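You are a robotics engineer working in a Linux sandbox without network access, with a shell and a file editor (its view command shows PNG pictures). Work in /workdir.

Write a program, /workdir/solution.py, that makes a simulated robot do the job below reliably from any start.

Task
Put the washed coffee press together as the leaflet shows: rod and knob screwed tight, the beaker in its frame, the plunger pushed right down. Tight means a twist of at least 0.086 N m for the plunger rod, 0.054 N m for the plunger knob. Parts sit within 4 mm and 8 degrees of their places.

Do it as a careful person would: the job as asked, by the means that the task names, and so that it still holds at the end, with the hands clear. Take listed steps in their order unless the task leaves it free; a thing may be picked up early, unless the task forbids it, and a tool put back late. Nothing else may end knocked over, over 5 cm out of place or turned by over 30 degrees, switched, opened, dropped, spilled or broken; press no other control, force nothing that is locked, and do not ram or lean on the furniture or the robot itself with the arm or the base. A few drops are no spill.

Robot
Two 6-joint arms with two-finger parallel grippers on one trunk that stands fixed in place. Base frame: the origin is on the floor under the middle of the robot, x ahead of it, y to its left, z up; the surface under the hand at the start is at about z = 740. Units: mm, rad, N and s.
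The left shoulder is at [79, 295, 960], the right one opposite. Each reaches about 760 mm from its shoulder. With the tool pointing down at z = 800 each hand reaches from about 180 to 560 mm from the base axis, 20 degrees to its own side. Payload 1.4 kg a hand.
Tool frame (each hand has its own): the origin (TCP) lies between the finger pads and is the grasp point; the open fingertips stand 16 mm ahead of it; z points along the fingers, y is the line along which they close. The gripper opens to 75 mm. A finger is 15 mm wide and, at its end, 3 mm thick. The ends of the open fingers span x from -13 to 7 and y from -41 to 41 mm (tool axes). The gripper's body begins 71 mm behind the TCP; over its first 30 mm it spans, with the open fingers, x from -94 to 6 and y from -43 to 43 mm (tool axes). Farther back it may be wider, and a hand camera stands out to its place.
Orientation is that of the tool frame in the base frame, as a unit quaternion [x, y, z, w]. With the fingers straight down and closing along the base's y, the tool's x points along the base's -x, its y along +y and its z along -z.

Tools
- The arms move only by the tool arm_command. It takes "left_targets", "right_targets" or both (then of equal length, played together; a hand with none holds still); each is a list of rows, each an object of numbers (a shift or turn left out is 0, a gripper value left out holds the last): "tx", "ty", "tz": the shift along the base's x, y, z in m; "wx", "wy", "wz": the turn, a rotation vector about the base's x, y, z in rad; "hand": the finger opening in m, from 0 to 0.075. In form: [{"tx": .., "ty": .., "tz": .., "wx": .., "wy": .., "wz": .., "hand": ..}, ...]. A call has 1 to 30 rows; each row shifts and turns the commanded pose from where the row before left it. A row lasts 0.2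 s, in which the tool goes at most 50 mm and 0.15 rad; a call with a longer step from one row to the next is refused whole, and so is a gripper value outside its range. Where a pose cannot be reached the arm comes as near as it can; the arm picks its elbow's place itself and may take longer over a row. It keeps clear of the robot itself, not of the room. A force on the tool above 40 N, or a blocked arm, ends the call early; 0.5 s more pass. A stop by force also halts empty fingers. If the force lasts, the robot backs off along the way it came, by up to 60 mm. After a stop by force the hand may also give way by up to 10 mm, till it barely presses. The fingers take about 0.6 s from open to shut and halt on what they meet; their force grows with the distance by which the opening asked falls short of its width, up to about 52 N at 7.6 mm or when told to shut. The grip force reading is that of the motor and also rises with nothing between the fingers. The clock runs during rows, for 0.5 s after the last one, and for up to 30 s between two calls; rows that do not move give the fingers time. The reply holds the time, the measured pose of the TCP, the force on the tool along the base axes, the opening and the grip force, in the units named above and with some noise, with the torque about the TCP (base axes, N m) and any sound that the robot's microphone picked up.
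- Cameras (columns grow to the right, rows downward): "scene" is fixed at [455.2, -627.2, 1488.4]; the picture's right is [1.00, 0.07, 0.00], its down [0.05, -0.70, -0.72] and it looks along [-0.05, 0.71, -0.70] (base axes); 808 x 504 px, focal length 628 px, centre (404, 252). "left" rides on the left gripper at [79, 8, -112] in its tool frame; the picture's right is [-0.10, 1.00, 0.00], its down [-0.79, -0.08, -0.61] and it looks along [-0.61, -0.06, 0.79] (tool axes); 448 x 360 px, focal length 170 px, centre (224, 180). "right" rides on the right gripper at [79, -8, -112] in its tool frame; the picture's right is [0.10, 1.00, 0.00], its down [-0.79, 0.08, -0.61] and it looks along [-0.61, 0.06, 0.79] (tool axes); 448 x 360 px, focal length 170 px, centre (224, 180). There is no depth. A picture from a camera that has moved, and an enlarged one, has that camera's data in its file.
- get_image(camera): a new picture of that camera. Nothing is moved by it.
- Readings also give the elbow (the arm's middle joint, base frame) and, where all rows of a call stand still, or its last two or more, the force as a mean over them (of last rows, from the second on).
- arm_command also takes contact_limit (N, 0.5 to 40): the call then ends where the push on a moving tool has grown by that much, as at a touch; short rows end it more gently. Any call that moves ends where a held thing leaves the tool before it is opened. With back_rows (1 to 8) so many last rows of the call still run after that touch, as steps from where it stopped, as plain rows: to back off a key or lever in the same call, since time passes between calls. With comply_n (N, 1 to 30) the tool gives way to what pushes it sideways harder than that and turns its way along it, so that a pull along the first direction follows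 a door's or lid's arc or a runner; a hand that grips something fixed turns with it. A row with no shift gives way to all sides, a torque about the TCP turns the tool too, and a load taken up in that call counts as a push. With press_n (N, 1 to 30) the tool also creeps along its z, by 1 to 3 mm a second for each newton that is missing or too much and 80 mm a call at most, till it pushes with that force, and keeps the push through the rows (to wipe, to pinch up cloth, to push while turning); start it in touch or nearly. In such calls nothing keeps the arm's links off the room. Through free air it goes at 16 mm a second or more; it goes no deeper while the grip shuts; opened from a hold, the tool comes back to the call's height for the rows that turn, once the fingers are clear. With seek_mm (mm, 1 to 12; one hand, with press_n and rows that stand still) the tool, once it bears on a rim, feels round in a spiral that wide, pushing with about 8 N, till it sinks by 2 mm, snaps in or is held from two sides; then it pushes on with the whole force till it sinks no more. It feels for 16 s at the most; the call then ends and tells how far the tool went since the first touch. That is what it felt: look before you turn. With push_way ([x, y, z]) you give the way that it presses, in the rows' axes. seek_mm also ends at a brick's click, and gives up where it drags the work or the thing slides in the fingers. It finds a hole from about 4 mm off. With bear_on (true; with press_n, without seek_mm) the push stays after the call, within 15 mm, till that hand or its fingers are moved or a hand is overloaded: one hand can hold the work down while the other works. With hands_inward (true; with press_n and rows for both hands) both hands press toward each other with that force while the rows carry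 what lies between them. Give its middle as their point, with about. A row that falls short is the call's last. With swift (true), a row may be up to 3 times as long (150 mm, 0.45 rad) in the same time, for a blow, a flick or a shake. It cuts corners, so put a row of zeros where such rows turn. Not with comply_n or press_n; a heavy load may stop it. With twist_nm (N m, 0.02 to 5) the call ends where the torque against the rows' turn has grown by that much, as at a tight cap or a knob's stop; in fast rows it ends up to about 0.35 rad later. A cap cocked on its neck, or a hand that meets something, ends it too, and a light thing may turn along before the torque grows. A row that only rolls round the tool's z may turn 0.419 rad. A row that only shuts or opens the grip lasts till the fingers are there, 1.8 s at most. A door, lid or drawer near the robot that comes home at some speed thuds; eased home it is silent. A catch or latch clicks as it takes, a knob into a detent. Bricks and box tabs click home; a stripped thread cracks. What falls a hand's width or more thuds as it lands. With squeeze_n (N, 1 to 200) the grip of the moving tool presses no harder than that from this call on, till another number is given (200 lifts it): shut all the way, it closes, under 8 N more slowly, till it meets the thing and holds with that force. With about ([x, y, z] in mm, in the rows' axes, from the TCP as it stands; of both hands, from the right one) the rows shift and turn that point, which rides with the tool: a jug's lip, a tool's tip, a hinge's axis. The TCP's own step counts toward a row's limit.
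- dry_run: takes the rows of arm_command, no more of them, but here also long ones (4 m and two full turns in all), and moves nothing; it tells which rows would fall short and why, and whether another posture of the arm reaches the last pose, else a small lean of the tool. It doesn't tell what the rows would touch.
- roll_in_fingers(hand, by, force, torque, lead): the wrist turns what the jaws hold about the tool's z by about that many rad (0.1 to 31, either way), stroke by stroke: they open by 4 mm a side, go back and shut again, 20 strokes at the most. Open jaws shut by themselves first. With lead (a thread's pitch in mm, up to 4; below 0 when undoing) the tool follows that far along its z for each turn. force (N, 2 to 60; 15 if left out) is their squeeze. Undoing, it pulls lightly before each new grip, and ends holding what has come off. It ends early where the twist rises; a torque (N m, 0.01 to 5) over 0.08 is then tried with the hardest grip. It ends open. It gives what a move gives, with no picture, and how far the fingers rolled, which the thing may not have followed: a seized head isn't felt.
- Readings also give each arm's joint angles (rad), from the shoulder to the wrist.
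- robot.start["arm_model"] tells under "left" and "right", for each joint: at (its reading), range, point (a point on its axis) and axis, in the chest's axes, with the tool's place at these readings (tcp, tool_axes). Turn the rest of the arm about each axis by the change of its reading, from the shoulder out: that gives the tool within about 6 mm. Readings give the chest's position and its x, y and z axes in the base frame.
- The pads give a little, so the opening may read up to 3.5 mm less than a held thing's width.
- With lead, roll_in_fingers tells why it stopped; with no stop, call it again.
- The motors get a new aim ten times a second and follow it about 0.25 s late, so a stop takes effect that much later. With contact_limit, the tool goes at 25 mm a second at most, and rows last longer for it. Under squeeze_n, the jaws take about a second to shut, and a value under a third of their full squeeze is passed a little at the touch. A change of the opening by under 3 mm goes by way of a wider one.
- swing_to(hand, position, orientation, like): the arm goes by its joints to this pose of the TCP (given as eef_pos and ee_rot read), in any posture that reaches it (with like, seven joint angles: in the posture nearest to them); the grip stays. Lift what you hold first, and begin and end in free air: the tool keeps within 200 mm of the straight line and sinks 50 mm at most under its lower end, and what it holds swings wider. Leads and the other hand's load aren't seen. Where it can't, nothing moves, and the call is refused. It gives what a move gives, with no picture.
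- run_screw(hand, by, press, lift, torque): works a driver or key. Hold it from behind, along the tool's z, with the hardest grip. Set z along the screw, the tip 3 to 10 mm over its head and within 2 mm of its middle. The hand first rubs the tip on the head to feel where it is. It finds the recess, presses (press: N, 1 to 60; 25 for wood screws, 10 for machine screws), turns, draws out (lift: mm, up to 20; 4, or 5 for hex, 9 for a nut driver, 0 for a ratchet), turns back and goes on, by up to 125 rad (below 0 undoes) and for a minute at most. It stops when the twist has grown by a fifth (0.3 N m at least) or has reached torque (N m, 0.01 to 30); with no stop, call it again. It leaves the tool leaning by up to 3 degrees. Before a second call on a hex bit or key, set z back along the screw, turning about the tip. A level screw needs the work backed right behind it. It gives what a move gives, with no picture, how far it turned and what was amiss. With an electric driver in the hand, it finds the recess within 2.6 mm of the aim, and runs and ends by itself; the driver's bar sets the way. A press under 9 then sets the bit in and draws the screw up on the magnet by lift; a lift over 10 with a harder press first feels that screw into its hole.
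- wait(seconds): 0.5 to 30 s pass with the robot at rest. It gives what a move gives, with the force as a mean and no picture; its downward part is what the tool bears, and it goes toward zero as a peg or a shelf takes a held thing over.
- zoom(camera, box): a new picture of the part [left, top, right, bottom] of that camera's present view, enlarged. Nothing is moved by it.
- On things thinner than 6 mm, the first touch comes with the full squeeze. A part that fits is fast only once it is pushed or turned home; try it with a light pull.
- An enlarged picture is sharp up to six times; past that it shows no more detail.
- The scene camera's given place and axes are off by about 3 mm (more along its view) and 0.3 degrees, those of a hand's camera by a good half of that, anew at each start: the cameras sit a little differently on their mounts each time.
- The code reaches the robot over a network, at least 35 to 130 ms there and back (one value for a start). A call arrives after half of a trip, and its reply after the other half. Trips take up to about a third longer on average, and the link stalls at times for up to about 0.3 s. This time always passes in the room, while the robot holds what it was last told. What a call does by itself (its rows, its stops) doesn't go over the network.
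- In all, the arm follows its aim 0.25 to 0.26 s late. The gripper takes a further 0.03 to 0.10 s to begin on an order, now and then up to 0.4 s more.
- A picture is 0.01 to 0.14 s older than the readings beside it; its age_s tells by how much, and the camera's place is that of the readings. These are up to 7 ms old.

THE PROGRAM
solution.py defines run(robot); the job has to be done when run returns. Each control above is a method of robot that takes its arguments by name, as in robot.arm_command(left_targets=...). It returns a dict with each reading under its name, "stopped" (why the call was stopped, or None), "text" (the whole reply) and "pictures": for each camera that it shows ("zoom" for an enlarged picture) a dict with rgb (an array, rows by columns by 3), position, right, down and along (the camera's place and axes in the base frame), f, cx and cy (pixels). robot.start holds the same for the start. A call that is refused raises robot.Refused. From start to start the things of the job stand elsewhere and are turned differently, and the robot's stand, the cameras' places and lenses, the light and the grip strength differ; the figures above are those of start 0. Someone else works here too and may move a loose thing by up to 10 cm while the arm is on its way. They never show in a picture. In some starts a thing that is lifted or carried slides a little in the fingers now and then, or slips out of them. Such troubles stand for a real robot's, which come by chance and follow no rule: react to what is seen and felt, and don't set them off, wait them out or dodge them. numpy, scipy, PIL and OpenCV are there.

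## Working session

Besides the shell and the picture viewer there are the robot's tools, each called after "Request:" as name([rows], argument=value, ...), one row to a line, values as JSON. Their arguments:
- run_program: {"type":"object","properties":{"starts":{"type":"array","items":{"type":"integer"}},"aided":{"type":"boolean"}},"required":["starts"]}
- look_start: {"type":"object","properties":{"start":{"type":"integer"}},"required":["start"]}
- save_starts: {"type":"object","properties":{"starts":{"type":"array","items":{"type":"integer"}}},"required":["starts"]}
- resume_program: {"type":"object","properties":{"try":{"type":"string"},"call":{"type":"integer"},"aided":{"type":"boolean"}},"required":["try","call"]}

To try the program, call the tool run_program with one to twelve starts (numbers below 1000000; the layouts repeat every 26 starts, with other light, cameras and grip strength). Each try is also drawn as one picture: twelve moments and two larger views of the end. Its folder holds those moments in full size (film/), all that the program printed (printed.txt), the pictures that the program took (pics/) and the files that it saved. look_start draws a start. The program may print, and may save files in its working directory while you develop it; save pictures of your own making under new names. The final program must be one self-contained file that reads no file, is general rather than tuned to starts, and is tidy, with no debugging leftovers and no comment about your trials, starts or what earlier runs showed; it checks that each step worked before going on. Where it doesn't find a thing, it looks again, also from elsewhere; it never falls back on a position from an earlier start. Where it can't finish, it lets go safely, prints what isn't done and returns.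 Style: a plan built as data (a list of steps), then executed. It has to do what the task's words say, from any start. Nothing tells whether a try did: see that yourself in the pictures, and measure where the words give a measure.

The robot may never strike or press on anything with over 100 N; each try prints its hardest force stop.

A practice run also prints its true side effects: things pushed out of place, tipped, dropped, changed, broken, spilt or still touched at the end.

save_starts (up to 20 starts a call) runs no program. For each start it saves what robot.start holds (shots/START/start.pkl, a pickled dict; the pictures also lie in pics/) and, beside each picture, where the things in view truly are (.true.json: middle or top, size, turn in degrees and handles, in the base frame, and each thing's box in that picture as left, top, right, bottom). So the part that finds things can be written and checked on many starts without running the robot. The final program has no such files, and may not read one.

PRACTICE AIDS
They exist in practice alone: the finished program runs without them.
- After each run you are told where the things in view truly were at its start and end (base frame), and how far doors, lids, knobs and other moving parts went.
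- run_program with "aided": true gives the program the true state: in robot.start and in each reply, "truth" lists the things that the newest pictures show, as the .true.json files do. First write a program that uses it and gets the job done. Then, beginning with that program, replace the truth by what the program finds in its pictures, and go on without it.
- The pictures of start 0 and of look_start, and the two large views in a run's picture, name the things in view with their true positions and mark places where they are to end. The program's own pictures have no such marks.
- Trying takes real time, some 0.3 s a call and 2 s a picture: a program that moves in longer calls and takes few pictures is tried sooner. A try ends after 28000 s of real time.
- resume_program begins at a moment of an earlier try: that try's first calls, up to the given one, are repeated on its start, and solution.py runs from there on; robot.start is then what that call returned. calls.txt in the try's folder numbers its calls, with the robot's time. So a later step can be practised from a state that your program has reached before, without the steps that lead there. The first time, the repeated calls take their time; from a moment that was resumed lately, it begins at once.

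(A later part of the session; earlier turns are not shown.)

```bash
cd /workdir; cat src/e_arm.py src/g_plan.py
```

```text
# ---------------------------------------------------------------- moving an arm

OPEN = 75.0
STIFFNESS = np.array([80, 80, 80, 10, 10, 10])
PLAY = np.array([2.5, 2, 2, 2.5, 2.5, 4]) / 1000
LINK_BALLS = ((1, 0, 0, 100, 45), (1, 0, 0, 180, 45), (1, 0, 0, 264, 55), (2, -60, 0, 60, 45), (2, -60, 0, 130, 36),
              (2, -60, 0, 190, 36), (2, -60, 0, 245, 38), (3, -65, 0, 73, 44), (4, 0, 0, 0, 38))
HAND_BALLS = ((-44, 0, -125, 35), (-15, 24, -86, 27), (-15, -24, -86, 27), (-72, 24, -86, 27), (-72, -24, -86, 27),
              (30, 0, -135, 14), (58, 0, -132, 14), (84, 0, -124, 25))
FINGER_BALLS = ((0, 2, 11, 6), (-4, 4, 0, 10), (-10, 7, -17, 15), (-13, 11, -38, 18), (-38, 11, -36, 18),
                (-14, 13, -56, 18), (-45, 13, -56, 18), (-74, 13, -56, 18))


class Arm:
    """One arm: where its tool truly is, and how to move it in spite of soft, sticking joints."""

    def __init__(self, robot, side, belief):
        self.robot, self.side, self.belief = robot, side, belief
        self.outward = 1 if side == "left" else -1
        self.base = np.array(robot.start["chest position"]) + [60, 300 * self.outward, 0.2]
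        self.home = solve(self.base, pointing([290, 300 * self.outward, 1030], 0, 0.35))
        self.offset = belief.add(np.full(6, 0.03))
        self.gain = belief.add(np.full(6, 0.015))
        self.sag = belief.add([1e-5, 0.002, 0.002, 0.008, 0.008, 1e-5], [0, 0.001, 0.001, 0.008, 0.008, 0])
        self.play = belief.add(PLAY)
        self.mount = belief.add(spread(1.8, 1.8, 0.003))
        self.drag = np.array([[8, 17, 15, 19, 19, 16], [-7, -17, -23, -20, -18, -16]]) / 1000
        self.kick = np.array([[14, 27, 22, 21, 20, 20], [14, 32, 28, 21, 20, 20]]) / 1000
        self.held, self.angles = None, None
        self.take(robot.start)
        self.aim = self.angles
        picture = robot.start["pictures"][side]
        self.lens = inv(Posture(self.base, self.angles).tool) @ camera_pose(picture)
        self.focal, self.size = picture["f"], np.array(picture["rgb"].shape[1::-1])
        self.tone = wood_tone(picture["rgb"])

    def take(self, reply):
        """Takes the readings of a reply; the tool's position refines the rounded joint angles."""
        angles = np.delete(reply[self.side + "_joint angles"], 2) - [0, 0, 0, 0, np.pi / 2, 0]
        angles = angles * np.where([1, 0, 0, 0, 1, 1], -self.outward, 1)
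        posture = Posture(self.base, angles)
        jacobian = posture.jacobian(posture.tool[:3, 3])[:3]
        miss = reply[self.side + "_eef_pos"] - posture.tool[:3, 3]
        self.note(angles + np.linalg.solve(jacobian.T @ jacobian + 300 ** 2 * np.eye(6), jacobian.T @ miss))
        self.opening, self.twist = reply[self.side + "_opening"], reply[self.side + "_moment"][2]
        self.support = reply[self.side + "_wrist_force"][2]

    def note(self, angles):
        if self.angles is not None:
            travel = abs(angles - self.angles).max()
            self.belief.fade(self.play, np.exp(-travel / 0.1 - 0.05 * min(1, travel / 0.005)), PLAY)
        self.angles, self.torque = angles, Posture(self.base, angles).weight()

    # ---- the true pose

    def terms(self, angles, torque):
        """The errors of the joint readings: each is a block of the belief times a factor."""
        return (self.offset, 1), (self.play, 1), (self.gain, angles - [0, .4, 1.6, .8, 0, 0]), (self.sag, torque)

    def error(self, angles, torque):
        return sum(self.belief.mean[index] * factor for index, factor in self.terms(angles, torque))

    @property
    def true_angles(self):
        return self.angles + self.error(self.angles, self.torque)

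    @property
    def posture(self):
        return Posture(self.base, self.true_angles)

    @property
    def tool(self):
        return self.posture.tool

    @property
    def eye(self):
        return self.tool @ moved(self.lens, self.belief.mean[self.mount])

    def jacobian(self, point, of_camera=False):
        """How a point on the hand, or one fixed to its camera, moves with the belief."""
        result, posture = np.zeros((6, len(self.belief.mean))), self.posture
        for index, factor in self.terms(self.angles, self.torque):
            result[:, index] = posture.jacobian(point) * factor
        if of_camera:
            axes = posture.tool[:3, :3]
            result[:, self.mount] = np.block([[axes, np.cross(axes.T, point - self.eye[:3, 3]).T], [0 * axes, axes]])
        return result

    def reading_for(self, true_angles):
        angles = true_angles - self.error(self.angles, self.torque)
        for _ in range(2):
            angles = true_angles - self.error(angles, Posture(self.base, angles).weight())
        return angles

    def solve(self, tool, margin=0.0):
        """True joint angles for a tool pose, or None where the joints cannot give it."""
        angles = solve(self.base, tool)
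        if angles is None:
            return None
        reading = angles - self.belief.mean[self.offset]
        return angles if np.all((reading > LOWEST + margin) & (reading < HIGHEST - margin)) else None

    def balls(self, true_angles, opening):
        """Balls (x, y, z, radius) that cover the links and the hand, and others that cover the fingers."""
        posture = Posture(self.base, true_angles)
        links = [(*apply(posture.frames[link], centre), radius) for link, *centre, radius in LINK_BALLS]
        hand, fingers = np.array(HAND_BALLS, float), np.array(FINGER_BALLS) + [0, opening / 2, 0, 0]
        fingers = np.vstack([fingers, fingers * [1, -1, 1, 1]])
        for balls in (hand, fingers):
            balls[:, :3] = apply(posture.tool, balls[:, :3])
        return np.vstack([links, hand]), fingers, posture.tool

    # ---- commands

    def command(self, rows, **options):
        reply = self.robot.arm_command(**{self.side + "_targets": rows}, **options)
        self.take(reply)
        if reply["stopped"]:
            self.aim = self.angles
            raise Trouble(f"the {self.side} arm {reply['stopped']}")

    def send(self, aims, swift=False):
        """Leads the motors through joint aims, a row or more for each."""
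        rows, last = [], Posture(self.base, self.aim).tool
        for aim in aims:
            whole = difference(Posture(self.base, aim).tool, last)
            count = int(max(norm(whole[:3]) / 45, norm(whole[3:]) / 0.14) / (3 if swift else 1)) + 1
            for between in np.linspace(self.aim, aim, count + 1)[1:]:
                pose = Posture(self.base, between).tool
                step = difference(pose, last) / [1000, 1000, 1000, 1, 1, 1]
                rows.append(dict(zip(("tx", "ty", "tz", "wx", "wy", "wz"), step.tolist())))
                last = pose
            self.aim = aim
        for first in range(0, len(rows), 30):
            self.command(rows[first:first + 30], swift=swift)

    def grip(self, opening, force=200):
        """Sets the fingers and waits for them."""
        self.command([{"hand": opening / 1000}] + [{"tx": 0.0}] * (0 if opening else 2), squeeze_n=force)

    def bearing(self, angles, push=0.0):
        """How far the aims must lie from the joints to bear the load and to push down with a force."""
        posture = Posture(self.base, angles)
        weight = 9.81 * sum(shape.mass for shape, _ in self.held.stack) if self.held else 0
        return posture.jacobian(posture.tool[:3, 3])[2] * (weight - push) / 1000 / STIFFNESS

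    def rest(self, push=0.0):
        """Aims that leave the joints where they are."""
        return self.angles + self.drag.mean(0) + self.bearing(self.angles, push)

    def leads(self, path, push=0.0):
        """Aims for a path of true joint angles; each leads its joint by the friction that it has shown."""
        aims, last, lead = [], self.angles, self.drag.mean(0)
        for angles, force in zip(map(self.reading_for, path), np.broadcast_to(push, len(path))):
            step, last = angles - last, angles
            lead = np.where(step > 2e-4, self.drag[0], np.where(step < -2e-4, self.drag[1], lead))
            aims.append(angles + lead + self.bearing(angles, force))
        return aims

    def follow(self, path, push=0.0, touch=False, swift=False):
        """Goes through true joint angles and comes to rest at the last.

        Unless it is meant to touch, it learns from what it fell short, or finds that something is in the way.
        """
        aims, end, run = self.leads(path, push), self.reading_for(path[-1]), np.zeros(6)
        for step in np.diff([self.true_angles, *path], axis=0):
            run = np.where(run * step < 0, 0, run) + step
        self.send(aims + [aims[-1]] * 2 + [end + self.drag.mean(0) + self.bearing(end, np.max(push))], swift)
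        if touch:
            return
        if norm(difference(Posture(self.base, path[-1]).tool, self.tool)[:3]) > 18:
            raise Trouble(f"something is in the way of the {self.side} arm")
        miss = np.clip(end - self.angles, -0.02, 0.02) * (abs(run) > 0.015)
        self.drag += miss * (0.15 + 0.3 * np.array([run > 0, run < 0]))

    def line(self, start, goal, pace=12.0):
        """True joint angles along the straight line between two tool poses, or None out of reach."""
        step = difference(goal, start)
        count = int(max(norm(step[:3]) / pace, norm(step[3:]) / 0.1)) + 2
        path = [self.solve(moved(start, step * share), -0.06) for share in np.linspace(0, 1, count + 1)[1:]]
        return None if any(angles is None for angles in path) else path

    def swing(self, tool, centre):
        """How far to the left of the way from the shoulder to centre a tool pose heads."""
        return (heading(tool) - np.arctan2(*(centre - self.base)[1::-1]) + np.pi) % (2 * np.pi) - np.pi

    def swung(self, tool, centre, swing):
        """A tool pose turned to a swing, about the upright through centre."""
        return spun(tool, centre, Z * (swing - self.swing(tool, centre)))

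    def arc(self, tool, centre, *swings, pace=0.22):
        """True joint angles that take a tool pose from the present swing through others, as far as they reach."""
        ends = [self.swing(self.tool, centre), *swings]
        path = [self.solve(self.swung(tool, centre, swing), -0.06) for first, last in zip(ends, ends[1:])
                for swing in np.linspace(first, last, int(abs(last - first) / pace) + 3)[1:]]
        return [angles for angles in path if angles is not None] or [self.true_angles]

    def glide(self, goal, pace=12.0, **options):
        path = self.line(self.tool, goal, pace)
        if path is None:
            raise Trouble(f"the {self.side} arm cannot reach its goal")
        self.follow(path, **options)

    def anchor(self):
        """Gives the aims anew as a pose, since rows only ever shift them."""
        self.aim = self.rest()
        pose = Posture(self.base, self.aim).tool
        self.take(self.robot.swing_to(hand=self.side, position=pose[:3, 3].tolist(),
                                      orientation=Rotation.from_matrix(pose[:3, :3]).as_quat().tolist()))

    def nudge(self, step):
        """Turns joints by a few mrad with one short pulse, and learns how hard they stick."""
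        before, way = self.angles, np.sign(step) * (abs(step) > 3e-4)
        index = (way < 0).astype(int), np.arange(6)
        size = np.minimum(abs(step), 0.012)
        self.send([self.rest() + way * (self.kick[index] + size / 0.35), self.rest()])
        short = size - (self.angles - before) * way
        self.kick[index] += abs(way) * np.clip(1.5 * short, -0.005, 0.004)

    def trim(self, point, goal, free, tolerance):
        """Brings a point of the hand onto the line through goal along free, chiefly with the wrist."""
        local, across = apply(inv(self.tool), point), np.eye(3) - np.outer(free, free) / (free @ free)
        for _ in range(6):
            point = apply(self.tool, local)
            miss = across @ (goal - point)
            if norm(miss) < tolerance:
                return
            ease = np.array([0, 0, .08, 1, 1, 0])
            jacobian = across @ self.posture.jacobian(point)[:3] * ease
            self.nudge(ease * np.linalg.solve(jacobian.T @ jacobian + np.eye(6), jacobian.T @ miss))

    def reach(self, goal, tolerance=1.5):
        """Glides to a tool pose and works off what the joints fell short."""
        for again in range(4):
            self.glide(goal)
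            miss = goal[:3, 3] - self.tool[:3, 3]
            if abs(miss @ goal[:3, 2]) < tolerance and norm(miss) < 5:
                break
            if again and norm(miss) > 9:
                raise Trouble(f"the {self.side} arm falls short of its goal")
        self.trim(self.tool[:3, 3], goal[:3, 3], goal[:3, 2], tolerance / 2)

    def wiggle(self, centre, push):
        """Twists the tool to and fro about the upright through centre while it pushes down."""
        now = self.swing(self.tool, centre)
        self.follow(self.arc(self.tool, centre, now + 0.3, now - 0.3, now, pace=0.11), push, touch=True)


# ---------------------------------------------------------------- choosing poses and ways

def gap_to_columns(balls, columns):
    if not len(columns) or not len(balls):
        return np.inf
    out = norm(balls[:, None, :2] - columns[:, :2], axis=2) - columns[:, 2]
    up = balls[:, 2:3] - columns[:, 3]
    return (np.hypot(np.maximum(out, 0), np.maximum(up, 0)) + np.minimum(np.maximum(out, up), 0) - balls[:, 3:]).min()


def lifted(tool, height, back=0.0):
    """A tool pose raised, and drawn back against its heading."""
    return frame(Z * height - back * np.cross(tool[:3, 1], Z)) @ tool


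class Planner(Scene):
    """Finds poses and ways that keep the arms clear of the things and of each other."""

    def gauge(self, arm, opening, touching=(), load=None, alone=False, sink=0.0):
        """A function that gives an arm's least clearance at true joint angles.

        The fingers and the load (a thing and its pose in the hand) may meet the things in touching, and then
        the table and the board too. With alone, the other arm is taken to be out of the way; with sink, to be
        about to come down that far.
        """
        others = [column for thing in self.standing(touching) for column in thing.columns()]
        near = [column for thing in touching if not thing.holder for column in thing.columns()]
        handles = [column for thing in self.standing() for column in thing.handle_columns()]
        loose = others + ([] if touching else self.board)
        for_links, for_fingers = np.array(others + near + handles + self.board), np.array(loose + handles)
        for_load = np.array(loose + [column for thing in self.standing(touching) for column in thing.handle_columns()])
        other = self.other(arm)
        facing = np.vstack(other.balls(other.home if alone else other.true_angles, other.opening)[:2])
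        if other.held and not alone:
            facing = np.vstack([facing, np.c_[apply(other.held.pose, other.held.balls()[:, :3]), other.held.balls()[:, 3]]])
        if sink:
            facing = np.vstack([facing, facing - [0, 0, sink, 0]])
        carried = np.c_[apply(load[1], load[0].balls()[:, :3]), load[0].balls()[:, 3]] if load else np.zeros((0, 4))

        def gap(angles):
            links, fingers, tool = arm.balls(angles, opening)
            cargo = np.c_[apply(tool, carried[:, :3]), carried[:, 3]]
            both = np.vstack([links, fingers, cargo])
            low = links if touching else both
            trunk = np.maximum(both[6:, 0] - 110, both[6:, 2] - 1030) - both[6:, 3]
            apart = norm(both[:, None, :3] - facing[:, :3], axis=2) - both[:, 3:] - facing[:, 3]
            return min(gap_to_columns(links, for_links), gap_to_columns(fingers, for_fingers), gap_to_columns(cargo, for_load),
                       (low[:, 2] - low[:, 3]).min() - TABLE, trunk.min(), apart.min() - 10)
        return gap

    @staticmethod
    def strain(angles):
        """How awkward joint angles are."""
        return (0.3 * angles[5] ** 2 + angles[4] ** 2 + 2 * max(0, 1.1 - angles[2]) ** 2
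                + 4 * max(0, abs(angles[3]) - 1.15) ** 2)

    def stance(self, arm, tool, centre, gap, shifts):
        """The best turn of a tool pose about the upright through centre, as (cost, pose); no pose if none fits.

        The pose must also fit when it is lifted and drawn back by each of the shifts.
        """
        best = np.inf, None
        for swing in np.linspace(-1.5, 1.5, 21):
            pose = arm.swung(tool, centre, swing)
            path = [arm.solve(lifted(pose, *shift), 0.05) for shift in [(0, 0), *shifts]]
            if any(angles is None for angles in path) or max(map(self.strain, path)) > best[0]:
                continue
            room = min(map(gap, path))
            cost = max(map(self.strain, path)) + 12 / max(room, 1)
            if room > 3 and cost < best[0]:
                best = cost, pose
        return best

    @staticmethod
    def sweep(arm, tool, centre, gap, swing):
        """The swings, leftmost and rightmost, to which a tool pose can turn from a swing and keep clear."""
        ends = []
        for step in (0.2, -0.2):
            end = swing
            while abs(end + step) < 1.65:
                angles = arm.solve(arm.swung(tool, centre, end + step), 0.06)
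                if angles is None or angles[2] < 0.8 or gap(angles) < 8:
                    break
                end += step
            ends.append(end)
        return ends

    @staticmethod
    def raised(arm, pose, height):
        """The pose lifted to a height, and drawn towards the shoulder as far as it must be to be reached."""
        pose = lifted(pose, max(0, height - pose[2, 3]))
        inward = unit((arm.base - pose[:3, 3]) * [1, 1, 0])
        for shift in range(0, 200, 10):
            for lean in (0, 0.15, 0.3):
                nearer = moved(pose, np.r_[inward * shift, np.cross(Z, inward) * lean * (shift > 0)])
                if arm.solve(nearer, 0.03) is not None:
                    return nearer
        return pose

    @staticmethod
    def exits(arm, angles, gap):
        """The three roomiest short ways, as true joint angles, that lead out of a tight place."""
        found, height = [], Posture(arm.base, angles).tool[2, 3]
        for step in product((-.5, -.25, 0, .25, .5), *[(-.2, 0, .2)] * 3, [0], [0]):
            way = np.linspace(angles, angles + step, 9)
            if np.all((way[-1] > LOWEST) & (way[-1] < HIGHEST)) and Posture(arm.base, way[-1]).tool[2, 3] > height - 30:
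                rooms = np.array([gap(between) for between in way])
                if rooms.min() > min(rooms[0], 8) - 3:
                    found.append((min(rooms[1:].min(), 20) + min(rooms[-1], 60) / 3 - 5 * norm(step), list(way)))
        return [way for _, way in sorted(found, key=lambda option: -option[0])[:3]]

    def bridge(self, arm, first, last, gap):
        """True joint angles that lead up, across and down from the first to the last, or None."""
        ends = [Posture(arm.base, angles).tool for angles in (first, last)]
        floor, best = min(gap(first), gap(last), 15) - 4, (8, None)
        for height in (0, 860, 910, 960, 1010, 1060, 1110) if arm.held else (930, 980, 1030, 1080, 1120, 0):
            up, down = (arm.line(pose, self.raised(arm, pose, height), 25) for pose in ends)
            if up is None or down is None:
                continue
            count = int(max(abs(down[-1] - up[-1]) / [.06, .06, .07, .1, .1, .12])) + 2
            across = list(np.linspace(up[-1], down[-1], count + 1)[1:])
            room = min(map(gap, across))
            if room > best[0] and min(map(gap, up + down)) > floor:
                best = room, up + across + down[-2::-1]
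                if room > 35:
                    break
        return best[1]

    def route(self, arm, goal):
        """True joint angles that lead clear of everything to a tool pose, or None."""
        gap = self.gauge(arm, arm.opening, load=arm.held and (arm.held, arm.held.local))
        end = arm.solve(goal, -0.06)
        if end is None:
            return None

        def ends():
            yield [arm.true_angles], [end]
            outs, backs = ([[angles], *self.exits(arm, angles, gap)] for angles in (arm.true_angles, end))
            yield from islice(product(outs, backs), 1, None)

        for out, back in ends():
            between = self.bridge(arm, out[-1], back[-1], gap)
            if between:
                return out[1:] + between + back[::-1]

    def travel(self, arm, goal):
        path = self.route(arm, goal)
        if path is None:
            self.retire(self.other(arm))
            path = self.route(arm, goal)
        if path is None:
            raise Trouble(f"no free way for the {arm.side} arm")
        arm.follow(path)
        arm.anchor()

    def retire(self, arm):
        """Takes an arm back to its own side."""
        if abs(arm.true_angles - arm.home).max() > 0.15:
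            path = self.route(arm, Posture(arm.base, arm.home).tool)
            if path is None:
                raise Trouble(f"no free way back for the {arm.side} arm")
            arm.follow(path)

    def lookout(self, arm, points, things, across=None, tilts=(0.55, 0.75, 0.95, 1.15, 1.3)):
        """A tool pose from which an arm's camera sees points on the things, if it can be at right angles to across."""
        centre, other = points.mean(0), self.other(arm)
        gap, back = self.gauge(arm, arm.opening, sink=45), inv(other.tool)
        solids = [([x, y, 0], [(0, radius, 0, top)]) for thing in self.standing(things) for x, y, radius, top in
                  thing.columns() + thing.handle_columns()]
        radial, best = np.arctan2(*(centre - arm.base)[1::-1]), (np.inf, None)
        for swing, tilt, distance in product(np.linspace(-1.2, 1.2, 13), tilts, (200, 240, 290, 350)):
            axes = pointing(centre, radial + swing, tilt)[:3, :3]
            sight = axes @ unit(Z - 0.1 * X)
            eye = centre - sight * distance
            pose = frame(eye - axes @ arm.lens[:3, 3], axes)
            angles = arm.solve(pose, 0.05)
            if angles is None:
                continue
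            cost = distance / 200 + 0.3 * self.strain(angles) + 4 * (tilt - 0.8) ** 2
            if across is not None:
                cost += 3 * (unit(sight[:2]) @ unit(across[:2])) ** 2
            if cost < best[0]:
                hidden = [hidden_by_hand(other.opening, apply(back, points), apply(back, eye))]
                hidden += [hidden_by_solids(solid, points - origin, eye - origin, 3) for origin, solid in solids]
                room = gap(angles)
                cost += 4 * np.any(hidden, 0).mean() + 15 / max(room, 1)
                if room > 20 and cost < best[0]:
                    best = cost, pose
        if best[1] is None:
            raise Trouble(f"the {arm.side} camera finds no place to look from")
        return best[1]

    def free_place(self, thing):
        """A place among the parts, and so on the table, that is roomy and near both arms."""
        others = self.standing([thing])
        columns = np.array([column for other in others for column in other.columns() + other.handle_columns()] + self.board)
        hull = cv2.convexHull(np.float32([other.foot[:2] for other in self.standing()]))
        grid = [place for place in product(range(250, 600, 8), range(-300, 301, 8)) if cv2.pointPolygonTest(hull, place, True) > -25]
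        places = np.array([thing.foot[:2], *grid])
        gaps = norm(places[:, None] - columns[:, :2], axis=2) - columns[:, 2]
        crowding = np.maximum(np.where(columns[:, 3] > TABLE + 50, 100, 60) - gaps, 0).max(1)
        reach = np.array([norm(places - arm.base[:2], axis=1) for arm in self.arms])
        cost = (crowding / 20) ** 2 + (np.maximum(reach.max(0) - 440, 0) / 30) ** 2 + 100 * (gaps.min(1) < 42)
        cost[0] -= 0.7
        return np.r_[places[cost.argmin()], TABLE]
```

```bash
cd /workdir; cat src/h_job.py
```

```text
# ---------------------------------------------------------------- handling the parts

@dataclass
class Grip:
    """How a part is held: at which height and how far ahead of the TCP, how wide it is at most there, how hard.

    The hand leans by one of the tilts, and comes and goes the way (up, back).
    """
    height: float
    ahead: float
    width: float
    force: float
    opening: float = OPEN
    tilts: tuple = (0.26, 0.4, 0.55, 0.7, 0.1)
    way: tuple = (1, 0)

    def clear(self, distance):
        return distance * np.array(self.way)


@dataclass
class Fitting:
    """How a part goes onto another; heights are on the axis of that other one.

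    The part's entry, a height on its own axis, is lined up with the mouth within tolerance and dipped in.
    The hand then takes it further by slide, and its foot ends at seat. The cameras take in span round the mouth.
    """
    part: str
    onto: str
    mouth: float
    seat: float
    dip: float
    tolerance: float
    entry: float = 0.0
    slide: float = 0.0
    span: float = 45.0


GRIPS = {
    "cross plate": Grip(12.5, 10, 8, 25, opening=34),
    "mesh disc": Grip(0.5, 9, 60.6, 15),
    "spring plate": Grip(1.5, 9, 60, 15),
    "rod": Grip(128, 2, 6, 200, opening=30),
    "lid": Grip(32, 9, 19.3, 25, opening=44, tilts=(0.4, 0.55, 0.26, 0.7)),
    "knob": Grip(12.5, 8, 26.6, 35, opening=52),
    "plunger": Grip(160.5, 5, 26.6, 200, opening=52, tilts=(0.55, 0.7, 0.4, 0.9, 1.1, 1.25)),
    "beaker": Grip(74, 9, 65.8, 35, tilts=(1.22, 1.18, 1.26), way=(0, 1)),
}
SURVEY = ((310, 140, 1010, -0.2, 0.3), (340, 200, 1010, -0.3, 0.75), (480, 130, 1080, -0.4, 0.6),
          (320, 260, 1000, 0.2, 0.45), (330, 60, 980, -0.5, 0.6), (480, 300, 1080, 0, 0.6),
          (400, 230, 980, -0.7, 0.5), (260, 200, 980, -0.5, 0.1))


class Job(Planner):
    """The steps of the job."""

    def __init__(self, robot):
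        super().__init__(robot)
        self.mishaps, self.twists = (Trouble, robot.Refused, np.linalg.LinAlgError), {}

    def seek(self, things, enough, roam):
        """Looks over the table from one place after another till all the things have been seen well enough.

        At first they are sought within roam of where they were, then everywhere.
        """
        holder = self.things["frame"]
        for round_, (x, y, z, yaw, tilt) in enumerate(SURVEY):
            for arm in self.arms:
                if arm.held or all(thing.merit > enough for thing in things) and holder.handle is not None:
                    continue
                self.retire(self.other(arm))
                self.travel(arm, pointing([x, y * arm.outward, z], yaw * arm.outward, tilt))
                for box in TILES:
                    view = self.snap(arm, box)
                    for thing in self.standing():
                        self.track(arm, view, thing)
                    self.spot(arm, view, [thing for thing in things if thing.merit > enough], 70)
                    self.spot(arm, view, [thing for thing in things if thing.merit <= enough], roam if round_ < 3 else np.inf)
                    if holder.known and holder.handle is None:
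                        view.pose = arm.eye
                        self.find_handle(view)
        missing = [thing.name for thing in things if not thing.known]
        if missing:
            raise Trouble("could not find the " + ", the ".join(missing))

    def pair(self, fit):
        return self.things[fit.part], self.things[fit.onto]

    # ---- taking and leaving

    @staticmethod
    def lies_flat(thing):
        """Whether a thing lies so low that only the very fingertips can take it."""
        return GRIPS[thing.name].height < 5 and thing.foot[2] < TABLE + 13

    def grasp(self, thing, foot, tilt):
        """A tool pose that holds the thing, were its foot there; it is still to be turned about the upright."""
        grip = GRIPS[thing.name]
        return pointing(foot + Z * grip.height, 0, tilt) @ frame(-Z * (15 if self.lies_flat(thing) else grip.ahead))

    def delivery(self, arm, thing, tool, goal, near, slide):
        """The best turn of a tool pose that holds a thing at the goal, slides it down and leaves it, as (cost, pose)."""
        grip = GRIPS[thing.name]
        gap = self.gauge(arm, grip.width + 10, [thing, *near], (thing, inv(tool) @ frame(goal)), alone=True)
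        return self.stance(arm, tool, goal, gap, [(30, 0), (-slide, 0), grip.clear(45) - [slide, 0]])

    def choose_grasp(self, thing, goal, near, slide):
        """The arm and tool pose that best take the thing, and then can put its foot at the goal."""
        grip, best = GRIPS[thing.name], (np.inf, None, None)
        for arm, (rank, tilt) in product(self.arms, enumerate(grip.tilts)):
            if arm.held or 0.3 * rank > best[0]:
                continue
            gap = self.gauge(arm, grip.opening, [thing, thing.base or thing], alone=True)
            cost, pose = self.stance(arm, self.grasp(thing, thing.foot, tilt), thing.foot, gap, [(30, 0), grip.clear(55)])
            if cost + 0.3 * rank < best[0]:
                cost += 0.3 * rank + self.delivery(arm, thing, self.grasp(thing, goal, tilt), goal, near, slide)[0]
                best = min(best, (cost, arm, pose), key=lambda choice: choice[0])
        if best[1] is None:
            raise Trouble(f"no way to take the {thing.name}")
        return best[1:]

    def relocate(self, arm, thing):
        """Searches, from where an arm is, for a thing that is not where it was."""
        thing.merit = 0.0
        if not self.spot(arm, self.snap(arm, [74, 0, 374, 241]), [thing], 130):
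            raise Trouble(f"the {thing.name} is not where it was")

    def pick(self, thing, goal, near=(), slide=0.0):
        """Takes a thing up so that it can be brought to the goal; gives the arm that holds it."""
        grip = GRIPS[thing.name]
        for _ in range(4):
            if thing.holder:
                break
            arm, pose = self.choose_grasp(thing, goal, near, slide)
            offset = inv(frame(thing.foot)) @ pose
            self.retire(self.other(arm))
            self.travel(arm, lifted(pose, *grip.clear(55)))
            arm.grip(grip.opening)
            if not self.look(arm, thing)[0] or norm(difference(frame(thing.foot) @ offset, pose)) > 20:
                self.relocate(arm, thing)
                continue
            arm.glide(lifted(frame(thing.foot) @ offset, *grip.clear(12 + 20 * grip.way[1])))
            if self.look(arm, thing)[0]:
                self.close_on(arm, thing, frame(thing.foot) @ offset)
            if not thing.holder:
                arm.grip(grip.opening)
                arm.glide(lifted(frame(thing.foot) @ offset, *grip.clear(55)))
        if not thing.holder:
            raise Trouble(f"could not take the {thing.name}")
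        return thing.holder

    def close_on(self, arm, thing, pose):
        """Goes to a tool pose, shuts the fingers on a thing and lifts it, if they hold it."""
        grip = GRIPS[thing.name]
        arm.reach(lifted(pose, 4 * self.lies_flat(thing)))
        if self.lies_flat(thing):
            arm.glide(pose, 3, push=3, touch=True)
        arm.grip(0, grip.force)
        if self.between(arm, thing):
            local, thing.origin = inv(arm.tool) @ thing.pose, thing.foot
            local[1, 3] -= apply(local, Z * grip.height)[1]
            thing.put(local, [1.5, 0.8, 1.5, 0.02, 0.05, 0.02], arm)
            arm.held = thing
            arm.glide(lifted(arm.tool, 30), 6)
            self.check_hold(arm)

    @staticmethod
    def between(arm, thing):
        """Whether the fingers stand as wide as the thing."""
        return -4.8 < arm.opening - GRIPS[thing.name].width < 0

    def check_hold(self, arm):
        if not self.between(arm, arm.held):
            raise Trouble(f"the {arm.held.name} is out of the hand")

    def release(self, arm):
        arm.send([arm.rest()])
        arm.grip(min(GRIPS[arm.held.name].width + 18, OPEN))
        arm.held.rest, arm.held.fallen, arm.held = 0.0, False, None

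    @staticmethod
    def upright(arm):
        """The tool pose that stands an arm's load upright on its foot."""
        return spun(arm.tool, arm.held.foot, lean_between(arm.held.axis, Z))

    def carry(self, arm, goal, near=(), slide=0.0):
        """Brings an arm's load, upright, to a little above the place where its foot is to be."""
        thing = arm.held
        tool = frame(goal - thing.foot) @ self.upright(arm)
        pose = self.delivery(arm, thing, tool, goal, near, slide)[1]
        if pose is None:
            raise Trouble(f"no way to bring the {thing.name} to its place")
        self.travel(arm, lifted(pose, 30))

    def lower(self, arm, place, push=0.0):
        """Takes an arm's load down, upright, till its foot is at a place; the push sets in on the way."""
        thing = arm.held
        path = arm.line(arm.tool, frame(place - thing.foot) @ self.upright(arm), 5)
        if path is None:
            raise Trouble(f"the {arm.side} arm cannot lower the {thing.name}")
        arm.follow(path, np.linspace(0, push, len(path)), touch=True)

    def set_down(self, arm, place):
        thing = arm.held
        self.carry(arm, place)
        self.look(arm, thing)
        self.lower(arm, place - Z * 2)
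        place = thing.foot
        self.release(arm)
        thing.stand(place, 2, thing)
        arm.glide(lifted(arm.tool, *GRIPS[thing.name].clear(45)))
        if not self.look(arm, thing)[0]:
            raise Trouble(f"the {thing.name} does not stand where it was put")

    # ---- putting one part on another

    def watch(self, arm, target, fit, covered=False):
        """Measures an arm's load and its target with both cameras; a covered target need not show."""
        thing, eyes = arm.held, (self.other(arm), arm)
        for span in (fit.span, 200, 200):
            seen = np.any([self.look(eye, target, thing, near=target.point(fit.mouth), span=span) for eye in eyes], 0)
            self.check_hold(arm)
            if seen[1] and (seen[0] or covered):
                return
            self.belief.loosen(target.index, spread(3, 0, 0) * ~seen[0])
            self.belief.loosen(thing.index, spread(3, 3, 0.1) * ~seen[1])
        raise Trouble(f"lost sight of the {(target if seen[1] else thing).name}")

    def align(self, arm, target, fit, hover=9.0):
        """Holds the load so that a turn of the shoulder alone takes its entry to the mouth; gives how far it is above."""
        thing = arm.held
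        for _ in range(12):
            self.watch(arm, target, fit)
            point, goal = thing.point(fit.entry), target.point(fit.mouth)
            way, lean = arm.posture.jacobian(point)[:3, 1], lean_between(thing.axis, target.axis)
            above = (point - goal)[2]
            miss = norm(point - goal - way * above / way[2])
            if norm(lean) > 0.04 or miss > 5 or not 3 < above < hover + 7:
                arm.glide(frame(goal + way * hover / way[2] - point) @ spun(arm.tool, point, lean), 6)
            elif miss > fit.tolerance:
                arm.trim(point, goal, way, fit.tolerance / 2)
            else:
                return above
        raise Trouble(f"could not line the {thing.name} up")

    def entered(self, arm, target, fit):
        """Whether the entry of an arm's load is seen to be dipped into the target's mouth."""
        thing = arm.held
        self.belief.loosen(target.index, spread(2, 0, 0))
        self.belief.loosen(thing.index, [0.5, 0.2, 0.5, 0.01, 0.03, 0.01])
        self.watch(arm, target, fit, covered=True)
        offset = thing.point(fit.entry) - target.point(fit.mouth)
        inside = offset[2] < -0.6 * fit.dip and norm(offset[:2]) < 16 and thing.axis[2] > 0.99
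        if inside:
            target.stand(thing.point(fit.entry), 1.5, thing)
        return inside

    def post(self, watcher, target, height, across=None):
        """Brings a camera to where it sees a target's axis about a height."""
        points = np.array([target.point(height + up) + out for up in (-8, 0, 10, 25) for out in (0 * X, 8 * X, -8 * X, 8 * Y, -8 * Y)])
        self.travel(watcher, self.lookout(watcher, points, [target], across))

    def present(self, thing, target, fit):
        """Holds a thing over its target, with the other hand's camera looking on; gives the arm that holds it."""
        arm = self.pick(thing, target.point(fit.mouth - fit.entry), [target], fit.slide)
        watcher = self.other(arm)
        self.retire(watcher)
        self.carry(arm, target.point(fit.mouth - fit.entry), [target], fit.slide)
        self.look(arm, thing, target)
        self.post(watcher, target, fit.mouth, target.foot - arm.eye[:3, 3])
        self.orient(watcher, target)
        return arm

    def dip(self, arm, target, fit):
        """Lines an arm's load up and dips its entry into the target's mouth.

        The last bit is a turn of the shoulder alone: the other joints stick meanwhile, which makes that way true.
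        """
        descent = self.align(arm, target, fit) + fit.dip + 3
        shoulder = np.eye(6)[1] / -arm.posture.jacobian(arm.held.point(fit.entry))[2, 1]
        arm.follow([arm.true_angles + shoulder * down for down in np.linspace(0, descent, 9)[1:]], touch=True)

    def insert(self, fit):
        """Takes a part and dips it onto or into its target till it is seen to be in; gives the arm that holds it."""
        thing, target = self.pair(fit)
        arm = self.present(thing, target, fit)
        for _ in range(4):
            self.dip(arm, target, fit)
            for again in (True, False):
                if self.entered(arm, target, fit):
                    return arm
                if again:
                    arm.wiggle(thing.point(fit.entry), 3)
            arm.glide(lifted(arm.tool, 14), 6)
        raise Trouble(f"the {thing.name} does not go onto the {target.name}")

    def slide(self, arm, base, fit, push):
        """Takes a load that has entered its base on down, harder if it sticks; the base centres itself on it."""
        thing, end = arm.held, fit.mouth - fit.entry - fit.slide
        for force in (push, 1.5 * push + 3, 2 * push + 4):
            with suppress(Trouble):
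                self.lower(arm, base.point(end), force)
            base.stand(thing.foot, 2, thing)
            if (thing.foot - base.foot)[2] < end + 3 + 5 * (push == 0) or not self.between(arm, thing):
                break

    def leave(self, arm, base, level):
        """Lets a part go on its base and draws the hand off."""
        thing = arm.held
        self.release(arm)
        thing.mount(base, level, 2)
        arm.glide(lifted(arm.tool, *GRIPS[thing.name].clear(max(45, base.point(base.height + 35)[2] - arm.tool[2, 3]))))

    def measure(self, eyes, thing, doubt):
        """Measures the level at which a thing sits on its base; tells whether it was seen."""
        base = thing.base
        base.stand(base.foot, 2, base)
        thing.mount(base, thing.level, doubt)
        seen = np.any([self.look(eye, base, thing, near=thing.foot, span=2.5 * base.height) for eye in eyes], 0)[1]
        thing.level = (thing.foot - base.foot)[2]
        return seen

    def confirm(self, fit, leeway=2.5):
        """Makes sure, if need be from other places, that a part is down at its seat, and adds it to its base."""
        thing, base = self.pair(fit)
        for watcher in (None, *self.arms):
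            if watcher:
                self.retire(self.other(watcher))
                self.post(watcher, base, fit.seat + thing.height / 2)
            thing.level = fit.seat
            eyes = [eye for eye in self.arms if norm(eye.eye[:3, 3] - thing.point(thing.height)) < 400]
            if eyes and self.measure(eyes, thing, leeway) and thing.level < fit.seat + leeway:
                return thing.merge(fit.seat)
        raise Trouble(f"the {thing.name} is not seen to be down on the {base.name}")

    @staticmethod
    def stroke(arm, path, push):
        """Turns through true joint angles, pushing down harder towards the end; gives the twist there."""
        arm.send(arm.leads(path, np.interp(np.arange(len(path))[::-1], [3, 7], [push, 7])), swift=True)
        twist = arm.twist
        arm.send([arm.rest()])
        return twist

    def hangs(self, arm, base, level):
        """Whether a base is seen to hang from an arm's load, whose foot is at that level on it."""
        thing, place = arm.held, base.foot
        for doubt in (1, 2.5):
            deviation = spread(doubt + 0.015 * level, 1.5, 0.02 * doubt)
            base.put(thing.pose @ frame(-Z * level), deviation, like=thing.jacobian())
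            view = self.snap(arm, self.window(arm, [base], 3))
            self.track(arm, view, thing)
            if self.track(arm, view, base):
                return True
        base.stand(place, 6)
        return False

    def choose_winding(self, thing, base):
        """The arm and tool pose that turn a thing on its base with the longest strokes."""
        best = 0.0, None, None
        for tilt, arm in product((0.26, 0.4, 0.55, 0.7), self.arms):
            gap = self.gauge(arm, GRIPS[thing.name].width + 18, [thing, base], alone=True)
            pose = self.stance(arm, self.grasp(thing, thing.foot, tilt), thing.foot, gap, [(45, 0)])[1]
            if pose is not None:
                angle = np.ptp(self.sweep(arm, pose, thing.foot, gap, arm.swing(pose, thing.foot)))
                best = max(best, (angle - tilt + 0.3 * (norm(arm.tool[:3, 3] - pose[:3, 3]) < 80), arm, pose), key=lambda way: way[0])
        if best[1] is None:
            raise Trouble(f"no way to turn the {thing.name}")
        return best[1:]

    # ---- the steps; each can be taken up again after a mishap

    def survey(self):
        """Finds all the parts, and the board that some of them stand on."""
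        self.seek(list(self.things.values()), 1.4, np.inf)
        mesh, rod = (self.things[name].foot for name in ("mesh disc", "rod"))
        self.board = [(*place[:2], 62, TABLE + 8) for place in np.linspace(mesh, rod, 4)]
        self.board += [(*self.things[name].foot[:2], 26, TABLE + 18) for name in ("mesh disc", "spring plate")]

    def make_room(self):
        """Stands the cross plate where both hands can work on it."""
        base = self.things["cross plate"]
        place = self.free_place(base)
        if base.holder or base.fallen or norm(place - base.foot) > 1:
            self.set_down(self.pick(base, place), place)

    def stack(self, fit, push=0.0):
        """Puts a part onto or into another, takes it down as far as the hand can go, and lets it settle."""
        thing, base = self.pair(fit)
        if not thing.holder and norm((thing.foot - base.foot)[:2]) < 5:
            thing.mount(base, fit.seat, 2)
        if not thing.base:
            arm = self.insert(fit)
            if fit.slide:
                self.slide(arm, base, fit, push)
            self.leave(arm, base, fit.seat)
        self.confirm(fit)

    def start_thread(self, fit):
        """Sets a part on its thread, turns it back and then forward, tries it with a light pull, and lets it go."""
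        (thing, base), level = self.pair(fit), fit.mouth - fit.dip
        if thing.base:
            return
        arm = thing.holder
        if not (arm and self.hangs(arm, base, level)):
            arm = self.present(thing, base, fit)
            self.dip(arm, base, fit)
            self.retire(self.other(arm))
            tool, centre, gap = self.upright(arm), thing.foot, self.gauge(arm, arm.opening + 18, [thing, base])
            first, last = self.sweep(arm, tool, centre, gap, arm.swing(tool, centre))
            last = np.clip(first - 1.2, last, arm.swing(tool, centre))
            arm.follow(arm.arc(tool, centre, min(first, last + 1.6)), 3, touch=True)
            self.stroke(arm, arm.arc(tool, centre, last), 7)
            arm.glide(lifted(arm.tool, 25), 6)
            if not self.hangs(arm, base, level):
                raise Trouble(f"the {thing.name} has not caught the thread")
        self.lower(arm, np.r_[thing.foot[:2], TABLE + level - 2])
        base.stand(thing.foot, 3, thing)
        self.leave(arm, base, level)

    def tighten(self, fit, tight, push):
        """Screws a part down, stroke by stroke, till it is at its seat and the twist has grown by more than tight."""
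        (thing, base), grip, twists = self.pair(fit), GRIPS[fit.part], self.twists.setdefault(fit.part, [])
        thing.mount(base, thing.level, 1.5)
        arm, pose = self.choose_winding(thing, base)
        offset, middle = inv(frame(thing.foot)) @ pose, arm.swing(pose, thing.foot)
        self.retire(self.other(arm))
        self.travel(arm, lifted(pose, 40))
        arm.grip(grip.width + 18)
        if not self.measure([arm], thing, 1.5):
            raise Trouble(f"the {thing.name} is not seen on its thread")
        arm.glide(frame(thing.foot) @ offset)
        while len(twists) < 70:
            first, last = self.sweep(arm, frame(thing.foot) @ offset, thing.foot, self.gauge(arm, arm.opening, [thing, base]), middle)
            arm.follow(arm.arc(frame(thing.foot) @ offset, thing.foot, first), swift=True)
            if not (self.measure([arm], thing, 1) or self.measure([arm], thing, 2)):
                raise Trouble(f"the {thing.name} is not seen on its thread")
            pose = arm.swung(frame(thing.foot) @ offset, thing.foot, first)
            if norm(difference(pose, arm.tool)[:3]) > 2.5:
                arm.reach(pose, 2.5)
            arm.grip(0, grip.force)
            if not self.between(arm, thing):
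                raise Trouble(f"the fingers missed the {thing.name}")
            twists.append(self.stroke(arm, arm.arc(arm.tool, thing.point(grip.height), last), push))
            arm.grip(grip.width + 18)
            if thing.level < fit.seat + 1.5 and len(twists) > 4 and twists[-1] - np.median(twists[:6]) > 1.25 * tight:
                arm.follow(arm.arc(frame(thing.foot) @ offset, thing.foot, middle), swift=True)
                arm.glide(lifted(arm.tool, 40))
                return self.confirm(fit)
        raise Trouble(f"the {thing.name} does not get tight")

    def sink_plunger(self, fit, push):
        """Puts the plunger into the beaker and pushes it to the bottom; the lid stays behind on the rim."""
        plunger, beaker = self.pair(fit)
        plunger.name = "plunger"
        if not plunger.base:
            self.insert(fit)
            plunger.base, plunger.parts = beaker, {name: plunger.parts[name] for name in ("rod", "knob")}
            beaker.parts["lid"] = fit.mouth - 12.5
        elif not plunger.holder:
            plunger.mount(beaker, plunger.level, 3)
            self.pick(plunger, beaker.point(fit.seat), [beaker])
        arm = plunger.holder
        self.slide(arm, beaker, fit, push)
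        self.leave(arm, beaker, fit.seat)
        self.confirm(fit)

    def withdraw(self):
        """Takes both hands clear of the work."""
        for arm in sorted(self.arms, key=lambda arm: -arm.tool[2, 3]):
            self.retire(arm)

    # ---- when a step goes wrong

    def recover(self):
        """Notes what has been dropped, takes both hands clear, and looks again where everything stands."""
        for arm in self.arms:
            with suppress(*self.mishaps):
                arm.send([arm.rest()] * 3)
                if arm.held and not self.between(arm, arm.held):
                    arm.held.rest, arm.held.fallen = arm.held.shape.rest / 3, True
                    arm.held.stand(arm.held.foot, 30)
                    arm.held = None
                if not arm.held:
                    arm.grip(min(arm.opening + 18, OPEN))
                for _ in range(3):
                    if arm.held or self.gauge(arm, arm.opening)(arm.true_angles) < 40:
                        arm.glide(lifted(arm.tool, 14), 6, touch=True)
        for thing in self.standing():
            if thing.base:
                thing.merge(thing.level)
        if self.board:
            loose = [thing for thing in self.things.values() if not thing.holder and not thing.base]
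            for thing in loose:
                thing.merit = 0.0
            self.seek(loose, 0.6, 130)

    def attempt(self, step, arguments):
        """Does a step, anew if it goes wrong; gives what was wrong the last time if it never works."""
        for _ in range(6):
            try:
                return step(self, *arguments)
            except self.mishaps as mishap:
                reason = str(mishap)
            with suppress(*self.mishaps):
                self.recover()
        return reason

    def give_up(self):
        """Puts down what the hands hold, where there is room or else where it was, and takes them clear."""
        for arm, back in product(self.arms, (False, True)):
            with suppress(*self.mishaps):
                if arm.held:
                    self.set_down(arm, arm.held.origin if back else self.free_place(arm.held))
        with suppress(*self.mishaps):
            self.withdraw()
```

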